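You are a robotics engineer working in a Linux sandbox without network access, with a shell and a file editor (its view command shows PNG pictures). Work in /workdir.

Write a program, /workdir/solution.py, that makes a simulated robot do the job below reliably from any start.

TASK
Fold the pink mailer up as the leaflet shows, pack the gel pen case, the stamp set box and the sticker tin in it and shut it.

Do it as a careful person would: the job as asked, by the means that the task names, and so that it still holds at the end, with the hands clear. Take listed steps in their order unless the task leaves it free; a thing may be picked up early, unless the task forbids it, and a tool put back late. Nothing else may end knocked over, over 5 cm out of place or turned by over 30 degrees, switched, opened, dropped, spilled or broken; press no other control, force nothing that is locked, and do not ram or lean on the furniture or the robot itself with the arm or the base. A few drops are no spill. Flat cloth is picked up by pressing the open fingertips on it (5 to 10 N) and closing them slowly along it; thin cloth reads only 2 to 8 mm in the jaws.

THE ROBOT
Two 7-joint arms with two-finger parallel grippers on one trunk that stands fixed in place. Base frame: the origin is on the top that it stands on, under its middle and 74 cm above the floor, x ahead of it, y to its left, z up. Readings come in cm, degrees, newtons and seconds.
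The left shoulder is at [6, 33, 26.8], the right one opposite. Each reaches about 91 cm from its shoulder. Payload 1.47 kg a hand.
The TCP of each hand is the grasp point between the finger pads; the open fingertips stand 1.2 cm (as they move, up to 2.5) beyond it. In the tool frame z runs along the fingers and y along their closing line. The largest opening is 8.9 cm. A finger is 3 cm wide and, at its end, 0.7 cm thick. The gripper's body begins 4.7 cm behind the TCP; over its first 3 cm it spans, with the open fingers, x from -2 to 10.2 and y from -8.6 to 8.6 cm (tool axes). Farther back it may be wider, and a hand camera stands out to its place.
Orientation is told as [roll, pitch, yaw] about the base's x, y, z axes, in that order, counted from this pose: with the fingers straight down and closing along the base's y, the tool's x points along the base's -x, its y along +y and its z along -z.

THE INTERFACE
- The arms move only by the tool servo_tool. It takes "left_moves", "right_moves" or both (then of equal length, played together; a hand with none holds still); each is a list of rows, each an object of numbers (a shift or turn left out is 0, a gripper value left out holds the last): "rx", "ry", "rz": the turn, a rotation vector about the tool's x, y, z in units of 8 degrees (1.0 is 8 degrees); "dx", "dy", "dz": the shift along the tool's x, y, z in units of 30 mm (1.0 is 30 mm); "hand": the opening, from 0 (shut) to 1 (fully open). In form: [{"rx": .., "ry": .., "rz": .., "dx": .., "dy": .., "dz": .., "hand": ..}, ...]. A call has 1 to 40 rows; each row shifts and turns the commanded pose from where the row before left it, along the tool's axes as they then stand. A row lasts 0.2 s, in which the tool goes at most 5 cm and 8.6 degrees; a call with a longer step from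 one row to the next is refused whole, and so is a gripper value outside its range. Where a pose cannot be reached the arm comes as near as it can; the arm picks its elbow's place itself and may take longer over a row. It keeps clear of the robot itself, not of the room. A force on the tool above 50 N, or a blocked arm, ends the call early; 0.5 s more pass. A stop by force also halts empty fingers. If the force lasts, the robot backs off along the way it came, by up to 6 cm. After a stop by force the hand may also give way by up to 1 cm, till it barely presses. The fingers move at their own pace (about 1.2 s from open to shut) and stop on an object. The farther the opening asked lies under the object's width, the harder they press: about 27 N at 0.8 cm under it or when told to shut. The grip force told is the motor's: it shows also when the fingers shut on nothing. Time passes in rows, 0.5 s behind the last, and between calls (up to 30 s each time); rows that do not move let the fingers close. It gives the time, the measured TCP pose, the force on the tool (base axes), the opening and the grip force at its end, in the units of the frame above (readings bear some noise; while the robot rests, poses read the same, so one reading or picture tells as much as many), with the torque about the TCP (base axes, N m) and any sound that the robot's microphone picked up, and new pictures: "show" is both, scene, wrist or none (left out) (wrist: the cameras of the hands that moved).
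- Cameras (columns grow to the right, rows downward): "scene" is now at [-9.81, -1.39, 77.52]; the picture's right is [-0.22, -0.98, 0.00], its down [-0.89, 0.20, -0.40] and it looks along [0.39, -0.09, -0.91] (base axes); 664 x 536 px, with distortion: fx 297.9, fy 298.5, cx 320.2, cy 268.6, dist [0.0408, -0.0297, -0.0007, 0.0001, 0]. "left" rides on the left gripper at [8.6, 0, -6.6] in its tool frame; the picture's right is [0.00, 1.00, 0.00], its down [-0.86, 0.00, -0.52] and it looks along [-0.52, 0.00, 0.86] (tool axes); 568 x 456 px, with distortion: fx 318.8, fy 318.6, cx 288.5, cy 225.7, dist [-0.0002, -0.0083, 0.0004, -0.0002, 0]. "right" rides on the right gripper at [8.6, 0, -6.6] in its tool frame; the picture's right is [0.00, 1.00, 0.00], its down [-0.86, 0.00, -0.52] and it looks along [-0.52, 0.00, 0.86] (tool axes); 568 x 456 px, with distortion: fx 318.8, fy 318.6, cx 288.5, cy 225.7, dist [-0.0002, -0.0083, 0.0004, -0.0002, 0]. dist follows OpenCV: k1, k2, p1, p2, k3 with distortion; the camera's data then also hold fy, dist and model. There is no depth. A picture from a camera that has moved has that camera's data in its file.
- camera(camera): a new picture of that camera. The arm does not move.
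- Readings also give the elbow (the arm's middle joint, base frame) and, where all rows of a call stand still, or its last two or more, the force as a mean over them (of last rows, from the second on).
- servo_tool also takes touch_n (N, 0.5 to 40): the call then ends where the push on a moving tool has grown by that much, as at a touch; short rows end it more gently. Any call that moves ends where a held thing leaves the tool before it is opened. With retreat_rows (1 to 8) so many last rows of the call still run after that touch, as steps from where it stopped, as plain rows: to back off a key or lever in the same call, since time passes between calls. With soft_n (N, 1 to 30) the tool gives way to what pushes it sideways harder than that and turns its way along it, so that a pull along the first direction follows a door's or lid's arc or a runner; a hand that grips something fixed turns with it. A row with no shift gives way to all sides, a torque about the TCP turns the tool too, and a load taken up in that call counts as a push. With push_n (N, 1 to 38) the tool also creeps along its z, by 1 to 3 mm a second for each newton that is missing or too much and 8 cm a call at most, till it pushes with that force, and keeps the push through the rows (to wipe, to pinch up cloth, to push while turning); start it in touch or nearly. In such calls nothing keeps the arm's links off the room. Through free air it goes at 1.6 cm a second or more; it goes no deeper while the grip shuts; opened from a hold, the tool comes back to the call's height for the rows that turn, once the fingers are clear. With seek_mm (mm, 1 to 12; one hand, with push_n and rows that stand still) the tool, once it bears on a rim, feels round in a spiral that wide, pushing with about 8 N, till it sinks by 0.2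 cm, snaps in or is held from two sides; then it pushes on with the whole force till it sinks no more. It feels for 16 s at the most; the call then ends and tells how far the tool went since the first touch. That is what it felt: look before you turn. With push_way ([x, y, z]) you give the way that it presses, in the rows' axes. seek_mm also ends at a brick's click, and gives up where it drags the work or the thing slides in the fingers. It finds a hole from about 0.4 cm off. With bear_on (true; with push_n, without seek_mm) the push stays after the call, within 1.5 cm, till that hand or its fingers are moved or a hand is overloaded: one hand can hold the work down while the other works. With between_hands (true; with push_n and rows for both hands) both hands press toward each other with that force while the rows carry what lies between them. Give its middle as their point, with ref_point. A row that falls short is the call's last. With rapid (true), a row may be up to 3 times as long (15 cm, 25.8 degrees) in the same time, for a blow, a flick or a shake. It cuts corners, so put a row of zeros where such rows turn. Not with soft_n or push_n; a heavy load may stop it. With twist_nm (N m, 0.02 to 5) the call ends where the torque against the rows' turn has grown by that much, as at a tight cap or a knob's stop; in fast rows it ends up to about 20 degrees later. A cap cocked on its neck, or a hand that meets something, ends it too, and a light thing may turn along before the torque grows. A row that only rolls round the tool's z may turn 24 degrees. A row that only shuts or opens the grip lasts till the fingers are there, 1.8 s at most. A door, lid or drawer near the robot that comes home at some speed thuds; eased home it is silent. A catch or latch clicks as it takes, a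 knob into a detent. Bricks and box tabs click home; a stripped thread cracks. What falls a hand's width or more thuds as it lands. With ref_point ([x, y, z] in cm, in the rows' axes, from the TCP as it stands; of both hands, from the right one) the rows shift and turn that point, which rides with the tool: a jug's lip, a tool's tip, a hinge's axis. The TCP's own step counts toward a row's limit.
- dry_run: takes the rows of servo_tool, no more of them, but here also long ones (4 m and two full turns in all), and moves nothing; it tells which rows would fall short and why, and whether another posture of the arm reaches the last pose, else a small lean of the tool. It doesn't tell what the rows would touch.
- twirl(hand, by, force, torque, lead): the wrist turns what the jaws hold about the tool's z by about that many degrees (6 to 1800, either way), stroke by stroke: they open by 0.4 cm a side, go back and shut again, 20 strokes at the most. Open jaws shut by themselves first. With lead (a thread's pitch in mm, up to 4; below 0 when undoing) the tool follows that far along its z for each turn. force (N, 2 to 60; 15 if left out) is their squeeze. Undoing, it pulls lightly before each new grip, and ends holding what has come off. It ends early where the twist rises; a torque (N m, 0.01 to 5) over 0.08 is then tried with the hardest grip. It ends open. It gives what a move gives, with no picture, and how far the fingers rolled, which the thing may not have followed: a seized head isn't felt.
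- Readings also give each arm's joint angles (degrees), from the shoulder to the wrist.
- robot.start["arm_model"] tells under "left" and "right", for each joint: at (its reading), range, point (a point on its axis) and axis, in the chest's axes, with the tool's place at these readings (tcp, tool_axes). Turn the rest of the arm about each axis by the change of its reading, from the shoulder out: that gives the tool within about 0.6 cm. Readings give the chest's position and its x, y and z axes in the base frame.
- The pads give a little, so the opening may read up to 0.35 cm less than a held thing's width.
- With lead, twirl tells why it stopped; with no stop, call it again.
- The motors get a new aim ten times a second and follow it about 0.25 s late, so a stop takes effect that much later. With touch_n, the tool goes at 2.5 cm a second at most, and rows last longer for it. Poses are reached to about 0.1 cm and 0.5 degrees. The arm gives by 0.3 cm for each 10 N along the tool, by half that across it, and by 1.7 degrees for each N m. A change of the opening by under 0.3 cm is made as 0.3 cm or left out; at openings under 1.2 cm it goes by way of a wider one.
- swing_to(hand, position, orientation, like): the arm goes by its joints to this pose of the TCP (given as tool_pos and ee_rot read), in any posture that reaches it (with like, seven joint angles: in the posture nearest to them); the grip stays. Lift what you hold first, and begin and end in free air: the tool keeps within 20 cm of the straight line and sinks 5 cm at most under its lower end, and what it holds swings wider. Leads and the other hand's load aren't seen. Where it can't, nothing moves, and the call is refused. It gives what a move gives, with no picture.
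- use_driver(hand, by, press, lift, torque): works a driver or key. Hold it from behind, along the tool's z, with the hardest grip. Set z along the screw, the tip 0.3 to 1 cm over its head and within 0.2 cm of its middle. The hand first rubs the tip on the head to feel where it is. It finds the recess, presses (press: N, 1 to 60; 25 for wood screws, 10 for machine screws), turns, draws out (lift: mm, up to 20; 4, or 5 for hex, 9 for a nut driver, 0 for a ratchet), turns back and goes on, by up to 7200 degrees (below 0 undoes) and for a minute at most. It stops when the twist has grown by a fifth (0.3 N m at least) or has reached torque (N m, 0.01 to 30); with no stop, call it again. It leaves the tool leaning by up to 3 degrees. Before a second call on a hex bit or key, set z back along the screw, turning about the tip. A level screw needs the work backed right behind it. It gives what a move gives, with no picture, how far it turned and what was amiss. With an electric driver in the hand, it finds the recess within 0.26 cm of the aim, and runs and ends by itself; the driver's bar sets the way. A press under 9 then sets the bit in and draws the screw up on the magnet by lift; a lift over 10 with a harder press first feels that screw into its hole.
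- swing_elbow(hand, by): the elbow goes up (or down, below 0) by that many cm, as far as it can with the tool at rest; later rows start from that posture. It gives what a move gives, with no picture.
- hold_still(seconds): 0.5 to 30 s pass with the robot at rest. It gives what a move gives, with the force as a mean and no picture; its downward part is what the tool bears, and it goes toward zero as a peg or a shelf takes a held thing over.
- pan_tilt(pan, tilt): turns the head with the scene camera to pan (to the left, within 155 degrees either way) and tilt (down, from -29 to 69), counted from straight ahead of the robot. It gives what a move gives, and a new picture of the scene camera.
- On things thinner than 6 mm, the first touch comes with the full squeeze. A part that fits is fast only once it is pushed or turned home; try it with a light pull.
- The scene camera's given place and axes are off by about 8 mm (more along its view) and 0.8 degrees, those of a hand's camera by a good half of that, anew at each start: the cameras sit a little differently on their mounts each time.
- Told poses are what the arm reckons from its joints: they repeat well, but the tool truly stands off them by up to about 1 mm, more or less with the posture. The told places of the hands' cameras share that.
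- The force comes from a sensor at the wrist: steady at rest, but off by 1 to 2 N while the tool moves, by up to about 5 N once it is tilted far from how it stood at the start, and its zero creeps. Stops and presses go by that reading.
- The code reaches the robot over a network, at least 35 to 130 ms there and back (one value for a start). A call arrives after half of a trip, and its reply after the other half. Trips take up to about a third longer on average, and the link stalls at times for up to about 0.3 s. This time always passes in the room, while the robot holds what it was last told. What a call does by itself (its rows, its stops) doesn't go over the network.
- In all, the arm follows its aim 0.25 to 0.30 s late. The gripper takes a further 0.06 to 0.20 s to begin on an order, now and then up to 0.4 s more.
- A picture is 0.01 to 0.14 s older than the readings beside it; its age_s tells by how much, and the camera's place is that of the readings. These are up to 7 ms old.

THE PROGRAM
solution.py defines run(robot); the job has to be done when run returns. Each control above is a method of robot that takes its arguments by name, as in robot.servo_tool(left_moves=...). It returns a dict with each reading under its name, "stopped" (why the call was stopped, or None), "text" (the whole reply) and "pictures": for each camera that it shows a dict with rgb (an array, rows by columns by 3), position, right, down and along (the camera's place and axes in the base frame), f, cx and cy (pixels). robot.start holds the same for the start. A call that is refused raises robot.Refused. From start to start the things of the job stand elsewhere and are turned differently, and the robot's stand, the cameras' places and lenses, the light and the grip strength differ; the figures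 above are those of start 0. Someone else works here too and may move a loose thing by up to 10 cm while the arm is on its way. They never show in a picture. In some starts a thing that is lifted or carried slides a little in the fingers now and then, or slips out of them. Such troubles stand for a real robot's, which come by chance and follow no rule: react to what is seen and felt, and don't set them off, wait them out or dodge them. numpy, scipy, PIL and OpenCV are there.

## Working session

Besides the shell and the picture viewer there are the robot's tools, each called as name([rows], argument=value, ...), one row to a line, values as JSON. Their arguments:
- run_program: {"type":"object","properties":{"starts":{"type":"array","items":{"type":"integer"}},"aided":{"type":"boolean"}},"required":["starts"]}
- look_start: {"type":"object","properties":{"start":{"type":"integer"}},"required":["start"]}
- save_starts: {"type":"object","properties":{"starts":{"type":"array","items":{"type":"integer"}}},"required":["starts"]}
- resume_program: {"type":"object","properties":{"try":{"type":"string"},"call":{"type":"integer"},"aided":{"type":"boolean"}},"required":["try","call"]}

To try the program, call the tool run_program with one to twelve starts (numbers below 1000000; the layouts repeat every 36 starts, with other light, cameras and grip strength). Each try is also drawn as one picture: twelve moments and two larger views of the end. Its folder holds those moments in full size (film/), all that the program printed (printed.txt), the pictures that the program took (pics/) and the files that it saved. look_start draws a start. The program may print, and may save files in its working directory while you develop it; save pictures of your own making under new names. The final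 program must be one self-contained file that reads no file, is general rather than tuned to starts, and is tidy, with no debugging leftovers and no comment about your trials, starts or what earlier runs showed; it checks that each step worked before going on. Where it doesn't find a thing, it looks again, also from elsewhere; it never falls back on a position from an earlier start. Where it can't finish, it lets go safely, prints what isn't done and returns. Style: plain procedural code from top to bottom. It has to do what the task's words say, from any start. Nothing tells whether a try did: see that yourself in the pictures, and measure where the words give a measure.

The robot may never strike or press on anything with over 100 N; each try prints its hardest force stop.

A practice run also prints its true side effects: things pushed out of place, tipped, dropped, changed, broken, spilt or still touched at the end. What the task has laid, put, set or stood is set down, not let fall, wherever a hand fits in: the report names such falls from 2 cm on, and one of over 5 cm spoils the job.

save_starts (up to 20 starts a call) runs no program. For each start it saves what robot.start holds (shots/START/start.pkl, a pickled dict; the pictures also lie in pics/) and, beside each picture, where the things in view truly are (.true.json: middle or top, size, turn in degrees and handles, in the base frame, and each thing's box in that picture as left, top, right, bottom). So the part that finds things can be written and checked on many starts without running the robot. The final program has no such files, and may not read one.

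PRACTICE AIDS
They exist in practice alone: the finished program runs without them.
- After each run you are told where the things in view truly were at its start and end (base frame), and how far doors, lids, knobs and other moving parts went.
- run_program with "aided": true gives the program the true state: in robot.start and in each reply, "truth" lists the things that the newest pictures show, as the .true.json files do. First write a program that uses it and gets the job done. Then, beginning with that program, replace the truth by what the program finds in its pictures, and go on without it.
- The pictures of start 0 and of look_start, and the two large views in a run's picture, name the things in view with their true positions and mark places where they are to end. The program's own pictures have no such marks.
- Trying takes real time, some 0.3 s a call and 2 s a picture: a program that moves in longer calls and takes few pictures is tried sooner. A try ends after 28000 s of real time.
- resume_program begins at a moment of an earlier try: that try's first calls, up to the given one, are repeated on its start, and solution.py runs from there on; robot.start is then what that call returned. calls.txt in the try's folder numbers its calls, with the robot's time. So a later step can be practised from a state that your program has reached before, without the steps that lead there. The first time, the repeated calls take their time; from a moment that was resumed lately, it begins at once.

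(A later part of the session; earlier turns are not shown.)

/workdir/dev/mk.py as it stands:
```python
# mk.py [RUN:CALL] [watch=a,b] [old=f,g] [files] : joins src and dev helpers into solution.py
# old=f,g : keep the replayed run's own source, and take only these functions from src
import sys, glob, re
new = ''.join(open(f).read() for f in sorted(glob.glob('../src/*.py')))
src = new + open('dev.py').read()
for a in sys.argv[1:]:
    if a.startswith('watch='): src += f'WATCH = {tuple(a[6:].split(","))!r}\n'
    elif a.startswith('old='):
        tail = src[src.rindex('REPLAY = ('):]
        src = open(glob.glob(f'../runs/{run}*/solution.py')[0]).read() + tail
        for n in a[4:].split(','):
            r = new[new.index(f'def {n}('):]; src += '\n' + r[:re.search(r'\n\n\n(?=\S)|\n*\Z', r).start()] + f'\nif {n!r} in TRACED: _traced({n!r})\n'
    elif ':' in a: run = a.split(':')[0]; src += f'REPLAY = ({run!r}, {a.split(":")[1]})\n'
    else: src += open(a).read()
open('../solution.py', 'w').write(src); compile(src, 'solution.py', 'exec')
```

```bash
cd /workdir; sed -n 1,380p src/g_steps.py
```

```text
# ---------------------------------------------------------------- finding things

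def in_place(hand, way):
    return placed(STATE['box'], sided(hand, way))


def follow(hand, way, step=3.0, swivel=8.0):
    if not move(hand, in_place(hand, way), step, swivel):
        raise Trouble(f'the {hand} hand could not go its way')


def go_to(hand, way, height=0.0):
    """Brings a hand through free air to a waypoint by the mailer."""
    if not travel(hand, eased(hand, in_place(hand, way)[0]), height):
        raise Trouble(f'the {hand} hand could not get to its place')


def raised(waypoint, height):
    return shift(z=height) @ waypoint[0], waypoint[1]


def survey():
    """Looks over the table from above until the blank and the things to pack are found."""
    move_hands({hand: [(aim(hand)[0], 0.0)] for hand in HANDS})
    pictures, fits = [], {name: (0.0, None) for name in ITEMS}
    for x, y, z, lean, enough in ((38, 36, 45, 15, 2.0), (46, 36, 45, 38, 0.42), (36, 20, 32, 15, 0.42), (30, 58, 45, 15, 0.38), (52, 20, 45, 30, 0.3)):
        for hand in HANDS:
            waypoint = sided(hand, [fingers_at([x, y, z], tool_axes(Z * cos(lean) - X * sin(lean), X))])[0]
            if len(pictures) < 2 and swing(hand, waypoint) or travel(hand, waypoint):
                pictures.append(take_picture(hand))
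                for name in ITEMS:
                    fits[name] = max(fits[name], find_item(pictures[-1], name, MAP_CORNER, MAP_SIZE, 0.4), key=lambda fit: fit[0])
        note('survey', [round(float(fit), 2) for fit, _ in fits.values()])
        B = find_blank(pictures) if all(fit > enough for fit, _ in fits.values()) else None
        if B is not None:
            STATE['items'] = {name: I for name, (_, I) in fits.items()}
            STATE['box'] = fit_mailer(pictures, B, {})[0]
            map_room(pictures[:4], STATE['box'])
            return
    raise Trouble('the blank or one of the things to pack is not to be seen')


def look(hand, loose=(), picture=None):
    """Updates the mailer's pose and its loose creases from a hand's camera. Tells whether it was seen well."""
    picture = picture or take_picture(hand)
    B, folds, rough = STATE['box'], STATE['folds'], not STATE['mount'][hand].any()
    fits = [fit_mailer([picture], B, folds, loose, rough)]
    if fits[0][3] < 0.75:
        guesses = [(B, dict(folds, **{name: folds.get(name, 0) + change})) for name in loose[:1] for change in (-45, -30, -15, 15, 30)]
        fits += [fit_mailer([picture], *guess, loose, rough) for guess in guesses + [(search_mailer(picture, B, folds), folds)]]
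    B, folds, _, share = max(fits, key=lambda fit: fit[3] + 0.1 * (fit is fits[0]))
    STATE['share'] = share  # dev
    if share > 0.5:
        STATE['box'], STATE['folds'] = B, folds
    return share > 0.5


def look_flat(hand, picture=None):
    """Looks at the blank, whose front wall may have kept a bend."""
    return look(hand, tuple(STATE['folds']), picture)


def calibrate(lead):
    """Views the flat blank from two sides with each camera, to learn where it lies and how the cameras sit."""
    for _ in range(3):
        pictures, poses = [], []
        for hand in (lead, OTHER[lead]):
            if within_reach(hand, LOOKOUT):
                travel(hand, eased(hand, in_place(hand, LOOKOUT)[0]))
        for hand in (lead, OTHER[lead]):
            for way in (OVERLOOK, LOOKOUT):
                if within_reach(hand, way) and travel(hand, eased(hand, in_place(hand, way)[0])):
                    untwist(hand)
                    picture = take_picture(hand)
                    if look_flat(hand, picture):
                        pictures.append(picture)
                        poses.append(STATE['box'])
        if len(poses) > 1 and max(pose_gap(B, poses[-1]) for B in poses) < 2.5:
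            B, _, mounts, share = fit_mailer(pictures, STATE['box'], STATE['folds'], calibrate=True)
            note('calibrated', len(pictures), round(share, 2), {h: m.round(1) for h, m in mounts.items()})
            if share > 0.7:
                STATE['box'], STATE['mount'] = B, mounts
                return
    raise Trouble('the blank is not to be seen well enough')


# ---------------------------------------------------------------- folding the tray

def set_folds(**angles):
    STATE['folds'].update({name.replace('_', ' '): angle for name, angle in angles.items()})


def feel_down(hand, push, depth, step):
    """Lowers a hand step by step, by a depth at most, until it bears on something with this force."""
    zero = force(hand)[2]
    for _ in range(int(depth / step)):
        nudge(hand, -step * Z)
        if force(hand)[2] - zero > push:
            return


def drag():
    """Where the flat blank lies too near or too far, drags it by its floor. Gives the hand that is to lead."""
    for _ in range(6):
        before = STATE['box']
        cost, lead = min((starting_unease(hand, before[None])[0], hand) for hand in HANDS)
        hand = max(HANDS, key=lambda hand: leeway(hand, before[None], [ON_FLOOR])[0])
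        path = plan_drag(hand)[:7] if cost > 12 else []
        note('lead', lead, round(cost), [np.round([*B[:2, 3], yaw_of(B)]) for B in [STATE['box']] + path[-1:]], STATE.get('planned'))
        if len(path) < 2:
            break
        park(OTHER[hand])
        go_to(hand, [raised(ON_FLOOR, 20)])
        if look_flat(hand) and pose_gap(before, STATE['box']) < 3:
            follow(hand, [raised(ON_FLOOR, 0.6)])
            press_down(hand, 11)
            G = inverse(before) @ aim(hand)[0]
            move(hand, [(B @ G, ON_FLOOR[1]) for B in path], 1.5)
            nudge(hand, 20 * Z)
            STATE['box'] = path[len(path) * 2 // 3]
        if not look_flat(hand):
            check(hand, tuple(STATE['folds']))
    return lead


def lift_front(hand, y):
    """Raises the front wall by friction on its edge, gets a finger under it and pinches it. Tells whether it is held."""
    follow(hand, [pad(13.0, y, 1.0, 3), pad(12.9, y, 0.25, 3)])
    feel_down(hand, 2.5, 0.5, 0.12)
    for inward, down in ((1.0, 0.25), (0.35, 0.1)):
        nudge(hand, STATE['box'][:3, :3] @ [-inward, 0, -down], 0.2)
    arc = [pad(HALF_DEPTH + WALL * cos(a) - 0.9, y, (WALL - 0.5) * sin(a) - 0.25, 3) for a in (4, 10, 20, 30, 42)]
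    for way, step in ((arc, 0.5), ([pad(13.5, y, 4, 3)] + lifting_way(y)[:-2], 3.0), (lifting_way(y)[-2:], 0.5)):
        if not move(hand, in_place(hand, way), step):
            return False
    return 0.15 < grip(hand, 0) < 0.6


def raise_front(lead, attempt):
    """One hand pins the floor while the other raises the front wall. Later attempts pin it in other ways."""
    helper, before = OTHER[lead], STATE['box']
    costs = lifting_unease(lead, before[None])[:, 0]
    good = [k for k in np.argsort(costs) if costs[k] < costs.min() + 10]
    spot, y = lifting_choices()[good[attempt // 2 % len(good)]]
    note('  pin', good[attempt // 2 % len(good)], len(good), costs.min().round(), y)
    go_to(lead, [pad(13.4, y + 4, 13, 3)])
    go_to(helper, [raised(spot, 8)])
    if look_flat(lead) and pose_gap(before, STATE['box']) < 2:
        pinned = move(helper, in_place(helper, [raised(spot, 0.4)]), 2.0) and press_down(helper, 33, 0.035)
        held = pinned and look_flat(lead) and lift_front(lead, y)
        nudge(helper, 11 * Z)
        if held:
            set_folds(front=LIFTED)
            STATE['pinch'] = min(y + 5, 4)
            return True
        grip(lead, FULL)
        nudge(lead, 9 * Z)
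        set_folds(front=15)
    go_to(helper, LOOKOUT)
    check(lead, tuple(STATE['folds']))
    return False


def holding(hand, least=0.15):
    if opening(hand) < least:
        raise Trouble(f'the mailer has slipped from the {hand} hand')


def slide(lead, lying):
    """Slides the mailer by its front wall to a good place for the next stage; the other hand goes along above it.
    A side wall that is to pass over the items' board is tilted up meanwhile."""
    helper = OTHER[lead]
    path = plan_slide(lead, lying)
    note('plan', lying[-1], len(path), [np.round([*B[:2, 3], yaw_of(B)]) for B in path[-1:]], STATE['planned'])
    if path:
        go_to(helper, LOOKOUT)
        G, points = inverse(STATE['box']) @ aim(lead)[0], lying_points(lying)
        over = points[room('low', carried(np.array(path), points)).min(0) < 0.5]
        side = np.sign(over[:, 1].sum()) * (lying == WALLED)
        tilt = shift(z=0.4 * abs(side)) @ about([0, -side * HALF_WIDTH, 0], X, 3.5 * side)
        note('  tilt', side)
        poses = [B @ tilt for B in [STATE['box']] + path] + path[-1:] if side else path
        move_hands({lead: [(B @ G, 0.0) for B in poses], helper: [eased(helper, placed(B, sided(helper, LOOKOUT))[0]) for B in poses]}, 2.2, 6.0)
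        STATE['box'] = measured(lead) @ inverse(G)
        STATE['box'] = flat_pose(*STATE['box'][:2, 3], yaw_of(STATE['box']))
        holding(lead)
    return bool(path)


def within_reach(hand, way):
    return leeway(hand, np.eye(4)[None], [eased(hand, in_place(hand, way)[0])])[0] > -1


def check(hand, loose=()):
    """Looks at the mailer from the side, and from above if that shows too little. Gives the picture."""
    for way in (LOOKOUT, pokes([(12, 18, 28)], 15), pokes([(8, 6, 36)], 0)):
        if within_reach(hand, way):
            go_to(hand, way)
            untwist(hand)
            picture = take_picture(hand)
            if look(hand, loose, picture):
                return picture
    raise Trouble('the mailer is not to be seen as it should be')


def own_grip(hand):
    """The pose that a hand holds in the mailer's frame, as the left hand's."""
    return sided(hand, [(inverse(STATE['box']) @ aim(hand)[0], 0.0)])[0][0]


def pin_back(hand):
    """Pins the back wall in the first way that the arm can reach. Gives that waypoint."""
    for k in np.argsort(tipping_unease(OTHER[hand], STATE['box'][None])[:, 0]):
        spot = tipping_choices()[k]
        way = in_place(hand, [raised(spot, height) for height in (12, 3, 0.4)])
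        note('  pin back', k)
        if travel(hand, eased(hand, way[0])) and move(hand, way[1:]) and press_down(hand, 15):
            return spot
        nudge(hand, max(14 - measured(hand)[2, 3], 0) * Z)
        go_to(hand, LOOKOUT)
    raise Trouble('the back wall could not be pinned')


def tip_floor(lead):
    """Tips the floor over the pinned back wall, so far that the crease keeps most of a right angle, and lays it down again."""
    helper, G, zero = OTHER[lead], own_grip(lead), force(lead)[2]
    spot = pin_back(helper)
    follow(lead, [(tipped(a) @ G, 0.0) for a in np.linspace(0, 105, 12)[1:]])
    # Once the helper has gone, only the pressure on the floor keeps the back wall from sliding.
    sunk = 0.0
    while sunk < 0.7 and force(lead)[2] - zero < 11:
        sunk += 0.12
        nudge(lead, -0.12 * Z)
    follow(helper, [(shift(-0.5, 0.5, 1.7) @ spot[0], 0.0), (shift(-4, 15, 20) @ spot[0], 0.0)])
    go_to(helper, pokes([(4, 21, 24)], 25))
    for angles in ((110, 115), (120, 125), (130, 134, 138)):
        note('  tip', angles[0], round(sunk, 2), force(lead).round())
        if not move(lead, in_place(lead, [(shift(z=-sunk * (138 - a) / 33) @ tipped(a) @ G, 0.0) for a in angles])) or force(lead)[2] - zero > 30:
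            break
    else:
        wait(10)
    follow(lead, [(tipped(a) @ G, 0.0) for a in np.linspace(angles[0], 0, 14)[1:]])


def raise_back(lead):
    helper = OTHER[lead]
    follow(lead, [(about([HALF_DEPTH, 0, CARD / 2], Y, LIFTED - 90) @ own_grip(lead), 0.0)], 1.0, 4.0)
    set_folds(front=90)
    check(helper)
    for _ in range(3):
        tip_floor(lead)
        holding(lead)
        set_folds(back=66)
        check(helper, ('back',))
        if STATE['folds']['back'] > 57:
            return
    raise Trouble('the back wall does not stay up')


def fold_ears(hand, up):
    """Folds the two ears on one side in, far enough to spring back to a right angle."""
    follow(hand, TO_FRONT_EAR + ear_way(1, 90, 3))
    wait(3)
    follow(hand, TO_BACK_EAR + ear_way(-1, min(STATE['folds']['back'] + 3, 90), up))
    wait(3)
    follow(hand, FROM_BACK_EAR)
    set_folds(**{hand + ' front ear': 92, hand + ' back ear': 92})


def right_walls(hand, angle):
    """Presses two pinched ears down, so that their walls come up by an angle."""
    nudge(hand, lag(hand) * Z)
    zero = force(hand)[2]
    feel_down(hand, 4, 1.6, 0.2)
    goal = measured(hand)[2, 3] - 0.085 * angle
    for _ in range(24):
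        over, push = measured(hand)[2, 3] - goal, force(hand)[2] - zero
        if over < 0.1 or push > 26:
            break
        # The ears slide at about 11 N but stick at first; what the arm has given beyond that comes as a jump.
        nudge(hand, -np.clip(over - 0.15 - max(push - 11, 0) / 14, 0.04, 0.3) * Z)
    note('  pressed', round(angle), round(force(hand)[2] - zero), round(measured(hand)[2, 3] - goal, 2), round(measured(hand)[2, 3] - 2.4, 2))
    nudge(hand, (lag(hand) - 0.05) * Z, 0.3)
    set_folds(back=88, front=88)


def take_ears(hand):
    """Pinches the two folded ears and takes the mailer over from the other hand. The front wall is first made to lean
    like the back wall; pressing the ears down then rights both."""
    other, angle = OTHER[hand], np.clip(STATE['folds']['back'], 77.5, 79.5)
    hinge = STATE['box'] @ about([HALF_DEPTH, 0, CARD / 2], Y, 90 - angle) @ inverse(STATE['box'])
    move(other, placed(hinge, [aim(other)]), 1.0, 4.0)
    follow(hand, [straddle(0, 9, 10, 4.0), straddle(0, 9, 2.0, 4.0)])
    follow(hand, [straddle(0, 9.1, 2.0, 1.0)], 0.5)
    grip(hand, 0)
    holding(hand)
    grip(other, 3)
    nudge(other, 8 * Z)
    right_walls(hand, 89 - angle)


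def roll_side(hand):
    """Raises a side wall, rolls it over the ears and presses its tabs into the floor, while the other hand holds the far side."""
    other = OTHER[hand]
    G = own_grip(other)
    follow(hand, UNDER_SIDE[:1])
    follow(other, [(shift(z=1.5) @ about([0, HALF_WIDTH, 0], -X, 8) @ G, 0.0)], 1.0, 3.0)
    follow(hand, UNDER_SIDE[1:], 2.0)
    follow(other, [(G, 0.0)], 1.0, 3.0)
    holding(other)
    follow(hand, SIDE_UP, 2.0)
    clicks = STATE['clicks']
    for push, way in ((24, SIDE_OVER), (36, SIDE_AGAIN), (36, SIDE_AGAIN)):
        follow(hand, way, 1.0)
        grip(hand, 0)
        note('side', hand, 'width', opening(hand), 'clicks', STATE['clicks'] - clicks)
        nudge(hand, -0.3 * Z)
        grip(hand, 3)
        follow(hand, [straddle(0.5, 9.25, 9, 3), straddle(0.5, 9.2, 8.7, 0)])
        grip(hand, 0)
        follow(hand, [straddle(0.5, 9.2, 7.6, 0)])
        press_down(hand, push)
        nudge(hand, (lag(hand) + 2) * Z)
        note('  clicks', STATE['clicks'] - clicks)
        if STATE['clicks'] >= clicks + 2:
            break
        # Ears that ride high keep the wall's top from closing; the other hand presses its side down too.
        feel_down(other, 6, 0.6, 0.2)
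    if STATE['clicks'] == clicks:
        raise Trouble(f'the tabs of the {hand} side have not clicked home')
    set_folds(**{f'{hand} {name}': 90 for name in ('outer', 'top', 'inner', 'front ear', 'back ear')})


def take_side(hand):
    """Pinches a finished side wall and takes the mailer over from the other hand."""
    other = OTHER[hand]
    follow(hand, [straddle(0.5, 9.25, 9.5, 3.5)])
    grip(hand, 3.5)
    follow(hand, [straddle(0.5, 9.25, 2.3, 3.5)])
    follow(hand, [straddle(0.5, 9.25, 2.3, 1.3)], 0.5)
    grip(hand, 0)
    holding(hand, 0.6)
    grip(other, 3)
    follow(other, [straddle(0, 9.25, 10, 3)])


def bend_lid_back(hand):
    """Leaves the lid leaning back, to make room for a hand in the tray."""
    follow(hand, bending_way())
    wait(3)
    follow(hand, bending_way()[3:4] + pokes([(0, 5, 14.5), (2, 16, 15)]))
    set_folds(lid=-21)


def take_front(hand, y):
    go_to(hand, [front_pinch(y, 10.5, 2.4)])
    grip(hand, 2.4)
    follow(hand, [front_pinch(y, 3, 2.4)])
    follow(hand, [front_pinch(y)])
    grip(hand, 0)
    holding(hand)


def let_go(hand):
    grip(hand, 2.4)
    nudge(hand, 8 * Z)


def fold_tray():
    """Folds the blank into an open tray. Gives the hand that has led."""
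    for attempt in range(6):
        lead = drag()
        calibrate(lead)
        if raise_front(lead, attempt):
            break
    else:
        raise Trouble('the front wall could not be raised')
    helper = OTHER[lead]
    slide(lead, FLAT)
    raise_back(lead)
```

```bash
cd /workdir; sed -n 381,730p src/g_steps.py
```

```text
    if slide(lead, WALLED):
        check(helper, ('back',))
    fold_ears(helper, 1.5)
    follow(helper, RIGHTING_BACK)
    set_folds(back=79)
    check(helper, ('back',))
    take_ears(helper)
    check(lead)
    bend_lid_back(lead)
    check(lead, ('lid',))
    fold_ears(lead, 1.8)
    check(lead, ('lid', 'back'))
    if STATE['folds']['back'] < 85.5:
        right_walls(helper, min(88 - STATE['folds']['back'], 6))
    roll_side(lead)
    take_side(lead)
    check(helper, ('lid',))
    roll_side(helper)
    set_folds(front=89, back=89)
    check(helper, ('lid',))
    let_go(lead)
    STATE['pinch'] = 4.0
    if plan_slide(lead, FORMED):
        take_front(lead, 4)
        slide(lead, FORMED)
        let_go(lead)
    return lead


# ---------------------------------------------------------------- packing

OVER_RIM, OVER_LID = 10.0, 29.0


def lid_gap(way, load):
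    """How far a hand keeps from the lid on a way, with a load of this length in its fingers."""
    points = rim_points(STATE['box'], STATE['folds'])[:, 0]
    points = points[points[:, 2] > RIM + 1]
    gaps = []
    for T, width in way:
        balls = np.vstack([hand_balls(width), [(x * max(load / 2 - 1.5, 0), 0, 1.5, 2.8 * bool(load)) for x in (-1, 0, 1)]])
        gaps.append(np.min(np.linalg.norm(apply(T, balls[:, :3])[:, None] - points, axis=-1) - balls[:, 3:]))
    return min(gaps)


def cross(hand, waypoint, load=0.0):
    """Takes a hand to a waypoint, by the side of the mailer or else over its lid."""
    here, B = aim(hand), STATE['box']
    ends = apply(inverse(B), [here[0][:3, 3], waypoint[0][:3, 3]])
    inner = np.argmin(np.linalg.norm(ends[:, :2], axis=1))
    T, width = (here, waypoint)[inner]
    asides = [[eased(hand, (B @ shift(x, y * np.sign(ends[1 - inner, 1])) @ inverse(B) @ T, width))] for x, y in ((1, 20), (3, 27))]
    for stops in [[]] + asides:
        way = sum((round_shoulder(hand, a, b) for a, b in zip([here] + stops, stops + [waypoint])), [])
        rows = split_into_rows({hand: way}, 2.0, 10.0)[hand]
        clear = lid_gap(rows, load) > min(3.0, lid_gap([here, waypoint], load) - 0.5)
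        if clear and stretch(hand, np.array([T for T, _ in rows])).min() > UPRIGHT_SHORTEST:
            note('  cross low', len(stops), round(lid_gap(rows, load), 1))
            if move(hand, way, 3.5, 8.4, carrying=bool(load)) or STATE['reply']['stopped']:
                return not STATE['reply']['stopped']
            break
    note('  cross high')
    return travel(hand, waypoint, OVER_LID, 3.5, bool(load))


def park(hand):
    """Puts a hand out to its side, where it leaves the table to the other one."""
    waypoint = sided(hand, [fingers_at([38, 66, 32], tool_axes(Z, X))])[0]
    if pose_gap(aim(hand)[0], waypoint[0]) > 1 and not travel(hand, waypoint, OVER_LID):
        raise Trouble(f'the {hand} hand could not get out of the way')


def spot_item(picture, name, reach=14.0):
    """Updates an item's pose from a picture, if it shows near its last place. Gives how far off it was, or None."""
    last = STATE['items'][name]
    margin, base = reach + 9, last[2, 3]
    fit, I = find_item(picture, name, last[:2, 3] - margin, (2 * margin,) * 2, 0.3, base)
    if fit > 0.3:
        fit, I = find_item(picture, name, I[:2, 3] - 10, (20, 20), 0.1, base, yaw_of(I) + np.arange(-6, 7))
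    STATE['fit'] = fit  # dev
    if fit < 0.45:
        note('  item not seen', round(fit, 2))
        return None
    STATE['items'][name] = I = I @ flat_pose(0, 0, 180 * (last[:3, 0] @ I[:3, 0] < 0))
    check_item(name, I, pose_gap(last, I))  # dev
    return pose_gap(last, I)


def choose_grasp(I, target):
    """The hand and its grasp on an item that leave the arm the most room, there and at the target."""
    choices = []
    for hand in HANDS:
        taking = grasp_leeway(hand, I[None])[:, 0]
        putting = grasp_leeway(hand, np.array([target, target @ flat_pose(0, 0, 180)])).max(1)
        choices += [(min(a, b, 8) + 0.01 * (a + b) - (k >= 2) * 3, hand, G) for k, (a, b, G) in enumerate(zip(taking, putting, grasps()))]
    return max(choices, key=lambda choice: choice[0])[1:]


def free_spot(name, wide):
    """The place along an item, nearest to its middle, where the open fingers miss the other items; and the side away from those."""
    length, width, _ = ITEMS[name][0]
    spots = np.array(sorted(np.linspace(-1, 1, 121) * (length / 2 + 0.7), key=abs))
    fingers = [(x, s * y, 0) for x in np.linspace(-1.5, 1.5, 7) for y in (width / 2, wide / 2 + 0.7) for s in (1, -1)]
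    gaps, away = np.full(len(spots), 0.35), 0.0
    for other, I in STATE['items'].items():
        if other != name and not inside(other):
            T = inverse(I) @ STATE['items'][name]
            gap = (np.abs(apply(T, spots[:, None, None] * X + fingers)[..., :2]) - np.array(ITEMS[other][0][:2]) / 2).max(2).min(1)
            away = -np.sign(inverse(T)[1, 3]) if gap[0] < gaps[0] else away
            gaps = np.minimum(gaps, gap)
    return spots[np.argmax(gaps)], away


def spot_items(hand, name):
    """Updates the poses of an item and of those that lie near it. Gives how far off its own was, or None."""
    picture = take_picture(hand)
    for other, I in list(STATE['items'].items()):
        if other != name and not inside(other) and np.linalg.norm((I - STATE['items'][name])[:2, 3]) < 20:
            spot_item(picture, other)
    return spot_item(picture, name)


def pick(hand, name, G):
    """Looks at an item on the way down to it, grips it and lifts it. Gives the hand's pose in its frame, or None.
    An item that lies against another is only drawn aside by its end."""
    width = ITEMS[name][0][1]
    wide, along = width + (1.0 if inside(name) else 2.2), 0.0

    def over(height, gap=wide):
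        T = STATE['items'][name] @ shift(along) @ G
        return eased(hand, fingers_at(T[:3, 3] + height * Z, T[:3, :3], gap))

    if not cross(hand, over(13)):
        return None
    off = spot_items(hand, name)
    if off is None:
        seek_item(hand, name)
    if off is None or off > 4 or not move(hand, [over(4)]):
        return None
    off = spot_items(hand, name)
    along, away = free_spot(name, wide)
    note('  free spot', round(along, 1), away)
    if off is not None and off < 3 and move(hand, [over(3), over(2)]):
        if move(hand, [over(0)], 1.0) and lag(hand) < 0.5 + 0.3 * inside(name):
            move(hand, [over(lag(hand) + 0.1 if lag(hand) > 0.1 else 0, width)], 0.5)
            if abs(grip(hand, 0) - width) < 0.45:
                held = inverse(STATE['items'][name]) @ aim(hand)[0]
                if abs(along) > 1.5:
                    nudge(hand, 2.2 * away * STATE['items'][name][:3, 1] + 0.1 * Z, 0.6)
                    STATE['items'][name] = STATE['items'][name] @ shift(y=2.2 * away)
                elif nudge(hand, (OVER_RIM - STATE['items'][name][2, 3]) * Z, 2.0, carrying=True):
                    return held
    note('  pick failed', force(hand).round())
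    grip(hand, wide)
    nudge(hand, 10 * Z)
    return None


def seek_item(hand, name):
    """Looks for an item from higher up, round its last place and then over the whole table."""
    last = STATE['items'][name]
    for x, y in (last[:2, 3], (34, 25 * SIDE[hand]), (40, 0), (25, 55 * SIDE[hand])):
        if travel(hand, eased(hand, fingers_at([x + 5, y, 36], tool_axes(Z, X))), OVER_LID):
            fit, I = find_item(take_picture(hand), name, MAP_CORNER, MAP_SIZE, 0.4, 0.0)
            if fit > 0.36:
                STATE['items'][name] = I
                return
    raise Trouble(f'the {name} is not to be seen')


def inside(name):
    x, y, _ = apply(inverse(STATE['box']), STATE['items'][name][:3, 3])
    return abs(x) < HALF_DEPTH - 1.5 and abs(y) < HALF_WIDTH - 3


def packed(name):
    """Whether an item lies in the tray, clear of where the lid's wings and its tuck flap will go."""
    x, y, _ = np.abs(apply(inverse(STATE['box']) @ STATE['items'][name], [(*p, 0) for p in oblong(*ITEMS[name][0][:2])])).T
    return x.max() < 4.4 and y.max() < 7.3


def put(hand, name, held, level):
    """Carries an item to the tray, sets it down and looks at the two. The deeper the hand goes, the farther it keeps from the lid."""
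    length, width, _ = ITEMS[name][0]

    def over(height, aside=0.0):
        return eased(hand, (shift(z=height) @ there @ held @ shift(aside), aim(hand)[1]))

    for _ in range(3):
        places = [STATE['box'] @ flat_pose(1.2 - 0.3 * level, 0, yaw, level) for yaw in (90, -90)]
        there = max(places, key=lambda F: leeway(hand, F[None], [(held, 0)])[0])
        down = cross(hand, over(OVER_RIM - level), length) and move(hand, [over(2.5)], 2.0, carrying=True, touch_n=12)
        down = down and move(hand, [over(0.25)], 1.0, carrying=True)
        note('  put', down, opening(hand), force(hand).round())
        if down or opening(hand) < width - 0.6 or 'left the tool' in (STATE['reply']['stopped'] or ''):
            break
        nudge(hand, (OVER_LID - measured(hand)[2, 3]) * Z, carrying=True)
        look(hand, ('lid',))
    else:
        raise Trouble(f'the {name} does not go into the tray')
    STATE['items'][name] = flat_pose(*(measured(hand) @ inverse(held))[:2, 3], yaw_of(there), level * down)
    grip(hand, width + 0.8)
    nudge(hand, max(12 - measured(hand)[2, 3], 3) * Z)
    cross(hand, over(19, 3))
    picture = take_picture(hand)
    if not look(hand, (), picture):
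        check(hand, ('lid',))
    if spot_item(picture, name) is None:
        seek_item(hand, name)
    note('  in box', np.round([*(inverse(STATE['box']) @ STATE['items'][name])[:2, 3], yaw_of(inverse(STATE['box']) @ STATE['items'][name]) % 180], 1))


def pack_item(name, level):
    for _ in range(8):
        hand, G = choose_grasp(STATE['items'][name], STATE['box'] @ flat_pose(0, 0, 90, level))
        note('  with', hand)
        park(OTHER[hand])
        untwist(hand)
        held = pick(hand, name, G)
        if held is not None:
            put(hand, name, held, level)
        if packed(name):
            return
    raise Trouble(f'the {name} could not be packed')


def pack():
    level = CARD
    for name in ITEMS:
        pack_item(name, level)
        level += ITEMS[name][0][2]


# ---------------------------------------------------------------- shutting

def sticks_out(picture, angles):
    """Whether a picture shows pink where the mailer would reach with some creases at these angles, but should not.
    Parts of the picture with other things behind them do not count."""
    wanted, other = (silhouette(picture, STATE['box'], dict(STATE['folds'], **changes)) for changes in ({}, angles))
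    for z in (0, 2, 4):
        for pixel in project(picture, plane(MAP_CORNER, MAP_SIZE, 1.0, z)[STATE['room']['tall'] < 1]):
            cv2.circle(wanted, tuple(int(c) for c in pixel), 5, 1, -1)
    region = (other > 0) & (cv2.dilate(wanted, np.ones((11, 11))) == 0) & (picture['free'] > 0)
    note('  sticks out', region.sum(), np.sum(picture['pink'][region] > 0.2))
    return np.sum(picture['pink'][region] > 0.2) > 0.35 * max(region.sum(), 200)


def fold_wing(hand):
    for _ in range(3):
        check(hand, ('lid',))
        sweep, out = wing_way(STATE['folds']['lid'])
        follow(hand, sweep)
        wait(4)
        follow(hand, out + pokes([(0, 21, 17)], 42) + WING_VIEW)
        set_folds(**{hand + ' wing': 97})
        if not sticks_out(take_picture(hand), {hand + ' wing': 25}):
            return
    raise Trouble(f'the {hand} wing of the lid does not stay folded')


def hold_by_rim(hand, push):
    go_to(hand, [on_rim(13, 12)])
    grip(hand, FULL)
    follow(hand, [on_rim(9.1, 9), on_rim(9.1, 7.7)])
    if not press_down(hand, push):
        raise Trouble('the tray could not be held down')


def pressing(hand):
    return force(hand)[2] > 9


def tuck_flap(hand):
    """Pushes the lid down, bends its flap and leads that behind the front wall. Tells whether the tray has stayed in place."""
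    start = STATE['folds']['lid']
    follow(hand, behind_lid(start))
    follow(hand, edges([lid_spot(a, 9.5) for a in (*np.arange(start, 80, 15), 80, 89)], 6, 1, 0), 2.0)
    wait(6)
    follow(hand, edges([(8.9, 7.2)]) + TUCK_BEND[:-2], 1.0)
    if pressing(OTHER[hand]):
        follow(hand, TUCK_BEND[-2:], 1.0)
        wait(2)
    follow(hand, TUCK_ROUND, 2.0)
    if pressing(OTHER[hand]):
        follow(hand, TUCK_IN, 1.0)
        follow(hand, edges([(7, 8), (7, 14)]))
    return pressing(OTHER[hand])


def press_lid(hand):
    """Presses the lid home and tells whether it stays there."""
    follow(hand, edges([(4, 15)], 2, 1, 0))
    follow(hand, LID_HOME, 1.0)
    wait(6)
    nudge(hand, 8 * Z)
    set_folds(lid=90, tuck=90)
    follow(hand, LID_VIEW)
    picture = take_picture(hand)
    return look(hand, (), picture) and not any(sticks_out(picture, angles) for angles in ({'lid': 55, 'tuck': 50}, {'lid': 74}))


def shut(lead):
    helper = OTHER[lead]
    for hand in HANDS:
        go_to(hand, LOOKOUT, 24)
    check(lead, ('lid',))
    take_front(lead, 2)
    fold_wing(helper)
    hold_by_rim(helper, 26)
    let_go(lead)
    fold_wing(lead)
    loose = ('lid',)
    for _ in range(4):
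        follow(helper, [on_rim(9.6, 9), on_rim(13, 12)])
        check(lead, loose)
        hold_by_rim(helper, 33)
        if (STATE['folds'].get('tuck', 0) > 80 or tuck_flap(lead)) and press_lid(lead):
            return
        set_folds(lid=55, tuck=40)
        loose = ('tuck', 'lid')
    raise Trouble('the lid does not stay shut')


def stand_clear():
    """Sets down what a hand still carries, lets go and raises both hands."""
    for hand in HANDS:
        take_measured_aim(hand)
        if aim(hand)[1] == 0 and opening(hand) > 3:
            nudge(hand, -measured(hand)[2, 3] * Z, 1.0, touch_n=6)
        if aim(hand)[1] == 0 and opening(hand) > 0.15:
            grip(hand, min(opening(hand) + 2.5, FULL))
    for hand in HANDS:
        nudge(hand, max(24 - measured(hand)[2, 3], 0) * Z)


def run(robot):
    begin(robot)
    to_do = ['folding the mailer', 'packing it', 'shutting it']
    try:
        survey()
        lead = fold_tray()
        to_do.pop(0)
        pack()
        to_do.pop(0)
        shut(lead)
        print('Done: the mailer is folded, packed and shut.')
    except (Trouble, robot.Refused) as why:
        note('TROUBLE', why)
        print(f'Not done: {", ".join(to_do)}; {why}.')
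    stand_clear()
```

```bash
cd /workdir/dev; python3 mk.py; cat sm.py; cat ed.py
```

```text
import sys,glob,re
for a in sys.argv[1:]:
  for d in sorted(glob.glob(f'/workdir/runs/{a}*')):
    L=open(d+'/log.txt').read().replace('np.float64','').replace('array','').splitlines(); print('#',d[14:],L[-1].split(']')[0]+']',open(d+'/printed.txt').read().strip()[-300:])
    for k,l in enumerate(L):
        show=re.search(r'stopped|short|BAD|TROUBLE|failed|not seen|refused|no posture|elbow|put False|again',l) or ('] lead' in l and (l.count('[')>3 or int(l.split()[4])>10))
        m=re.search(r'look \w ok ([\d.]+) moved\((\S+) (\S+) (\S+)\).*true \((\S+) (\S+) z(\S+) y(\S+) t(\S+)\)',l)
        if m:
            s,dx,dy,dr,x,y,z,r,t=map(float,m.groups())
            show=show or s<0.65 or max(abs(dx),abs(dy))>1.5 or abs(dr)>4 or (k>5 and (max(abs(x),abs(y))>0.45 or abs(r)>2)) or z>0.6
            if 'pressed' in L[k-1]: l=L[k-1].split(']')[1]+l.split('true')[1]; show=1
            elif k==len(L)-1: show=1
        if '] side ' in l: l+=L[k+1].split(']')[1]; show=not re.search(r'width (0\.[89]|1\.0).*clicks 2$',l)
        if 'sticks out' in l and float(l.split()[-1])>30: show=1
        if show: print('  ',re.sub(r'; the commanded.*|\(the readings.*|..\w+ hand out of reach.*?can: |; short by.*','',l)[:260])
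import re, os
os.chdir('/workdir/src')
def sub(f, a, b, n=1):
    s=open(f).read(); assert s.count(a)>=1, (f,a); assert n!=1 or s.count(a)==1,(f,a,s.count(a)); open(f,'w').write(s.replace(a,b))
def fn(f, name, new):
    s=open(f).read(); i=s.index('def '+name+'('); rest=s[i:]; j=re.search(r'\n\n\n(?=\S)|\n*\Z', rest).start()
    open(f,'w').write(s[:i]+new.strip('\n')+(rest[j:] if new.strip() else rest[j:].lstrip('\n')))
A,B,D,E,F,G='a_core.py','b_arm.py','d_sight.py','e_ways.py','f_plan.py','g_steps.py'
```

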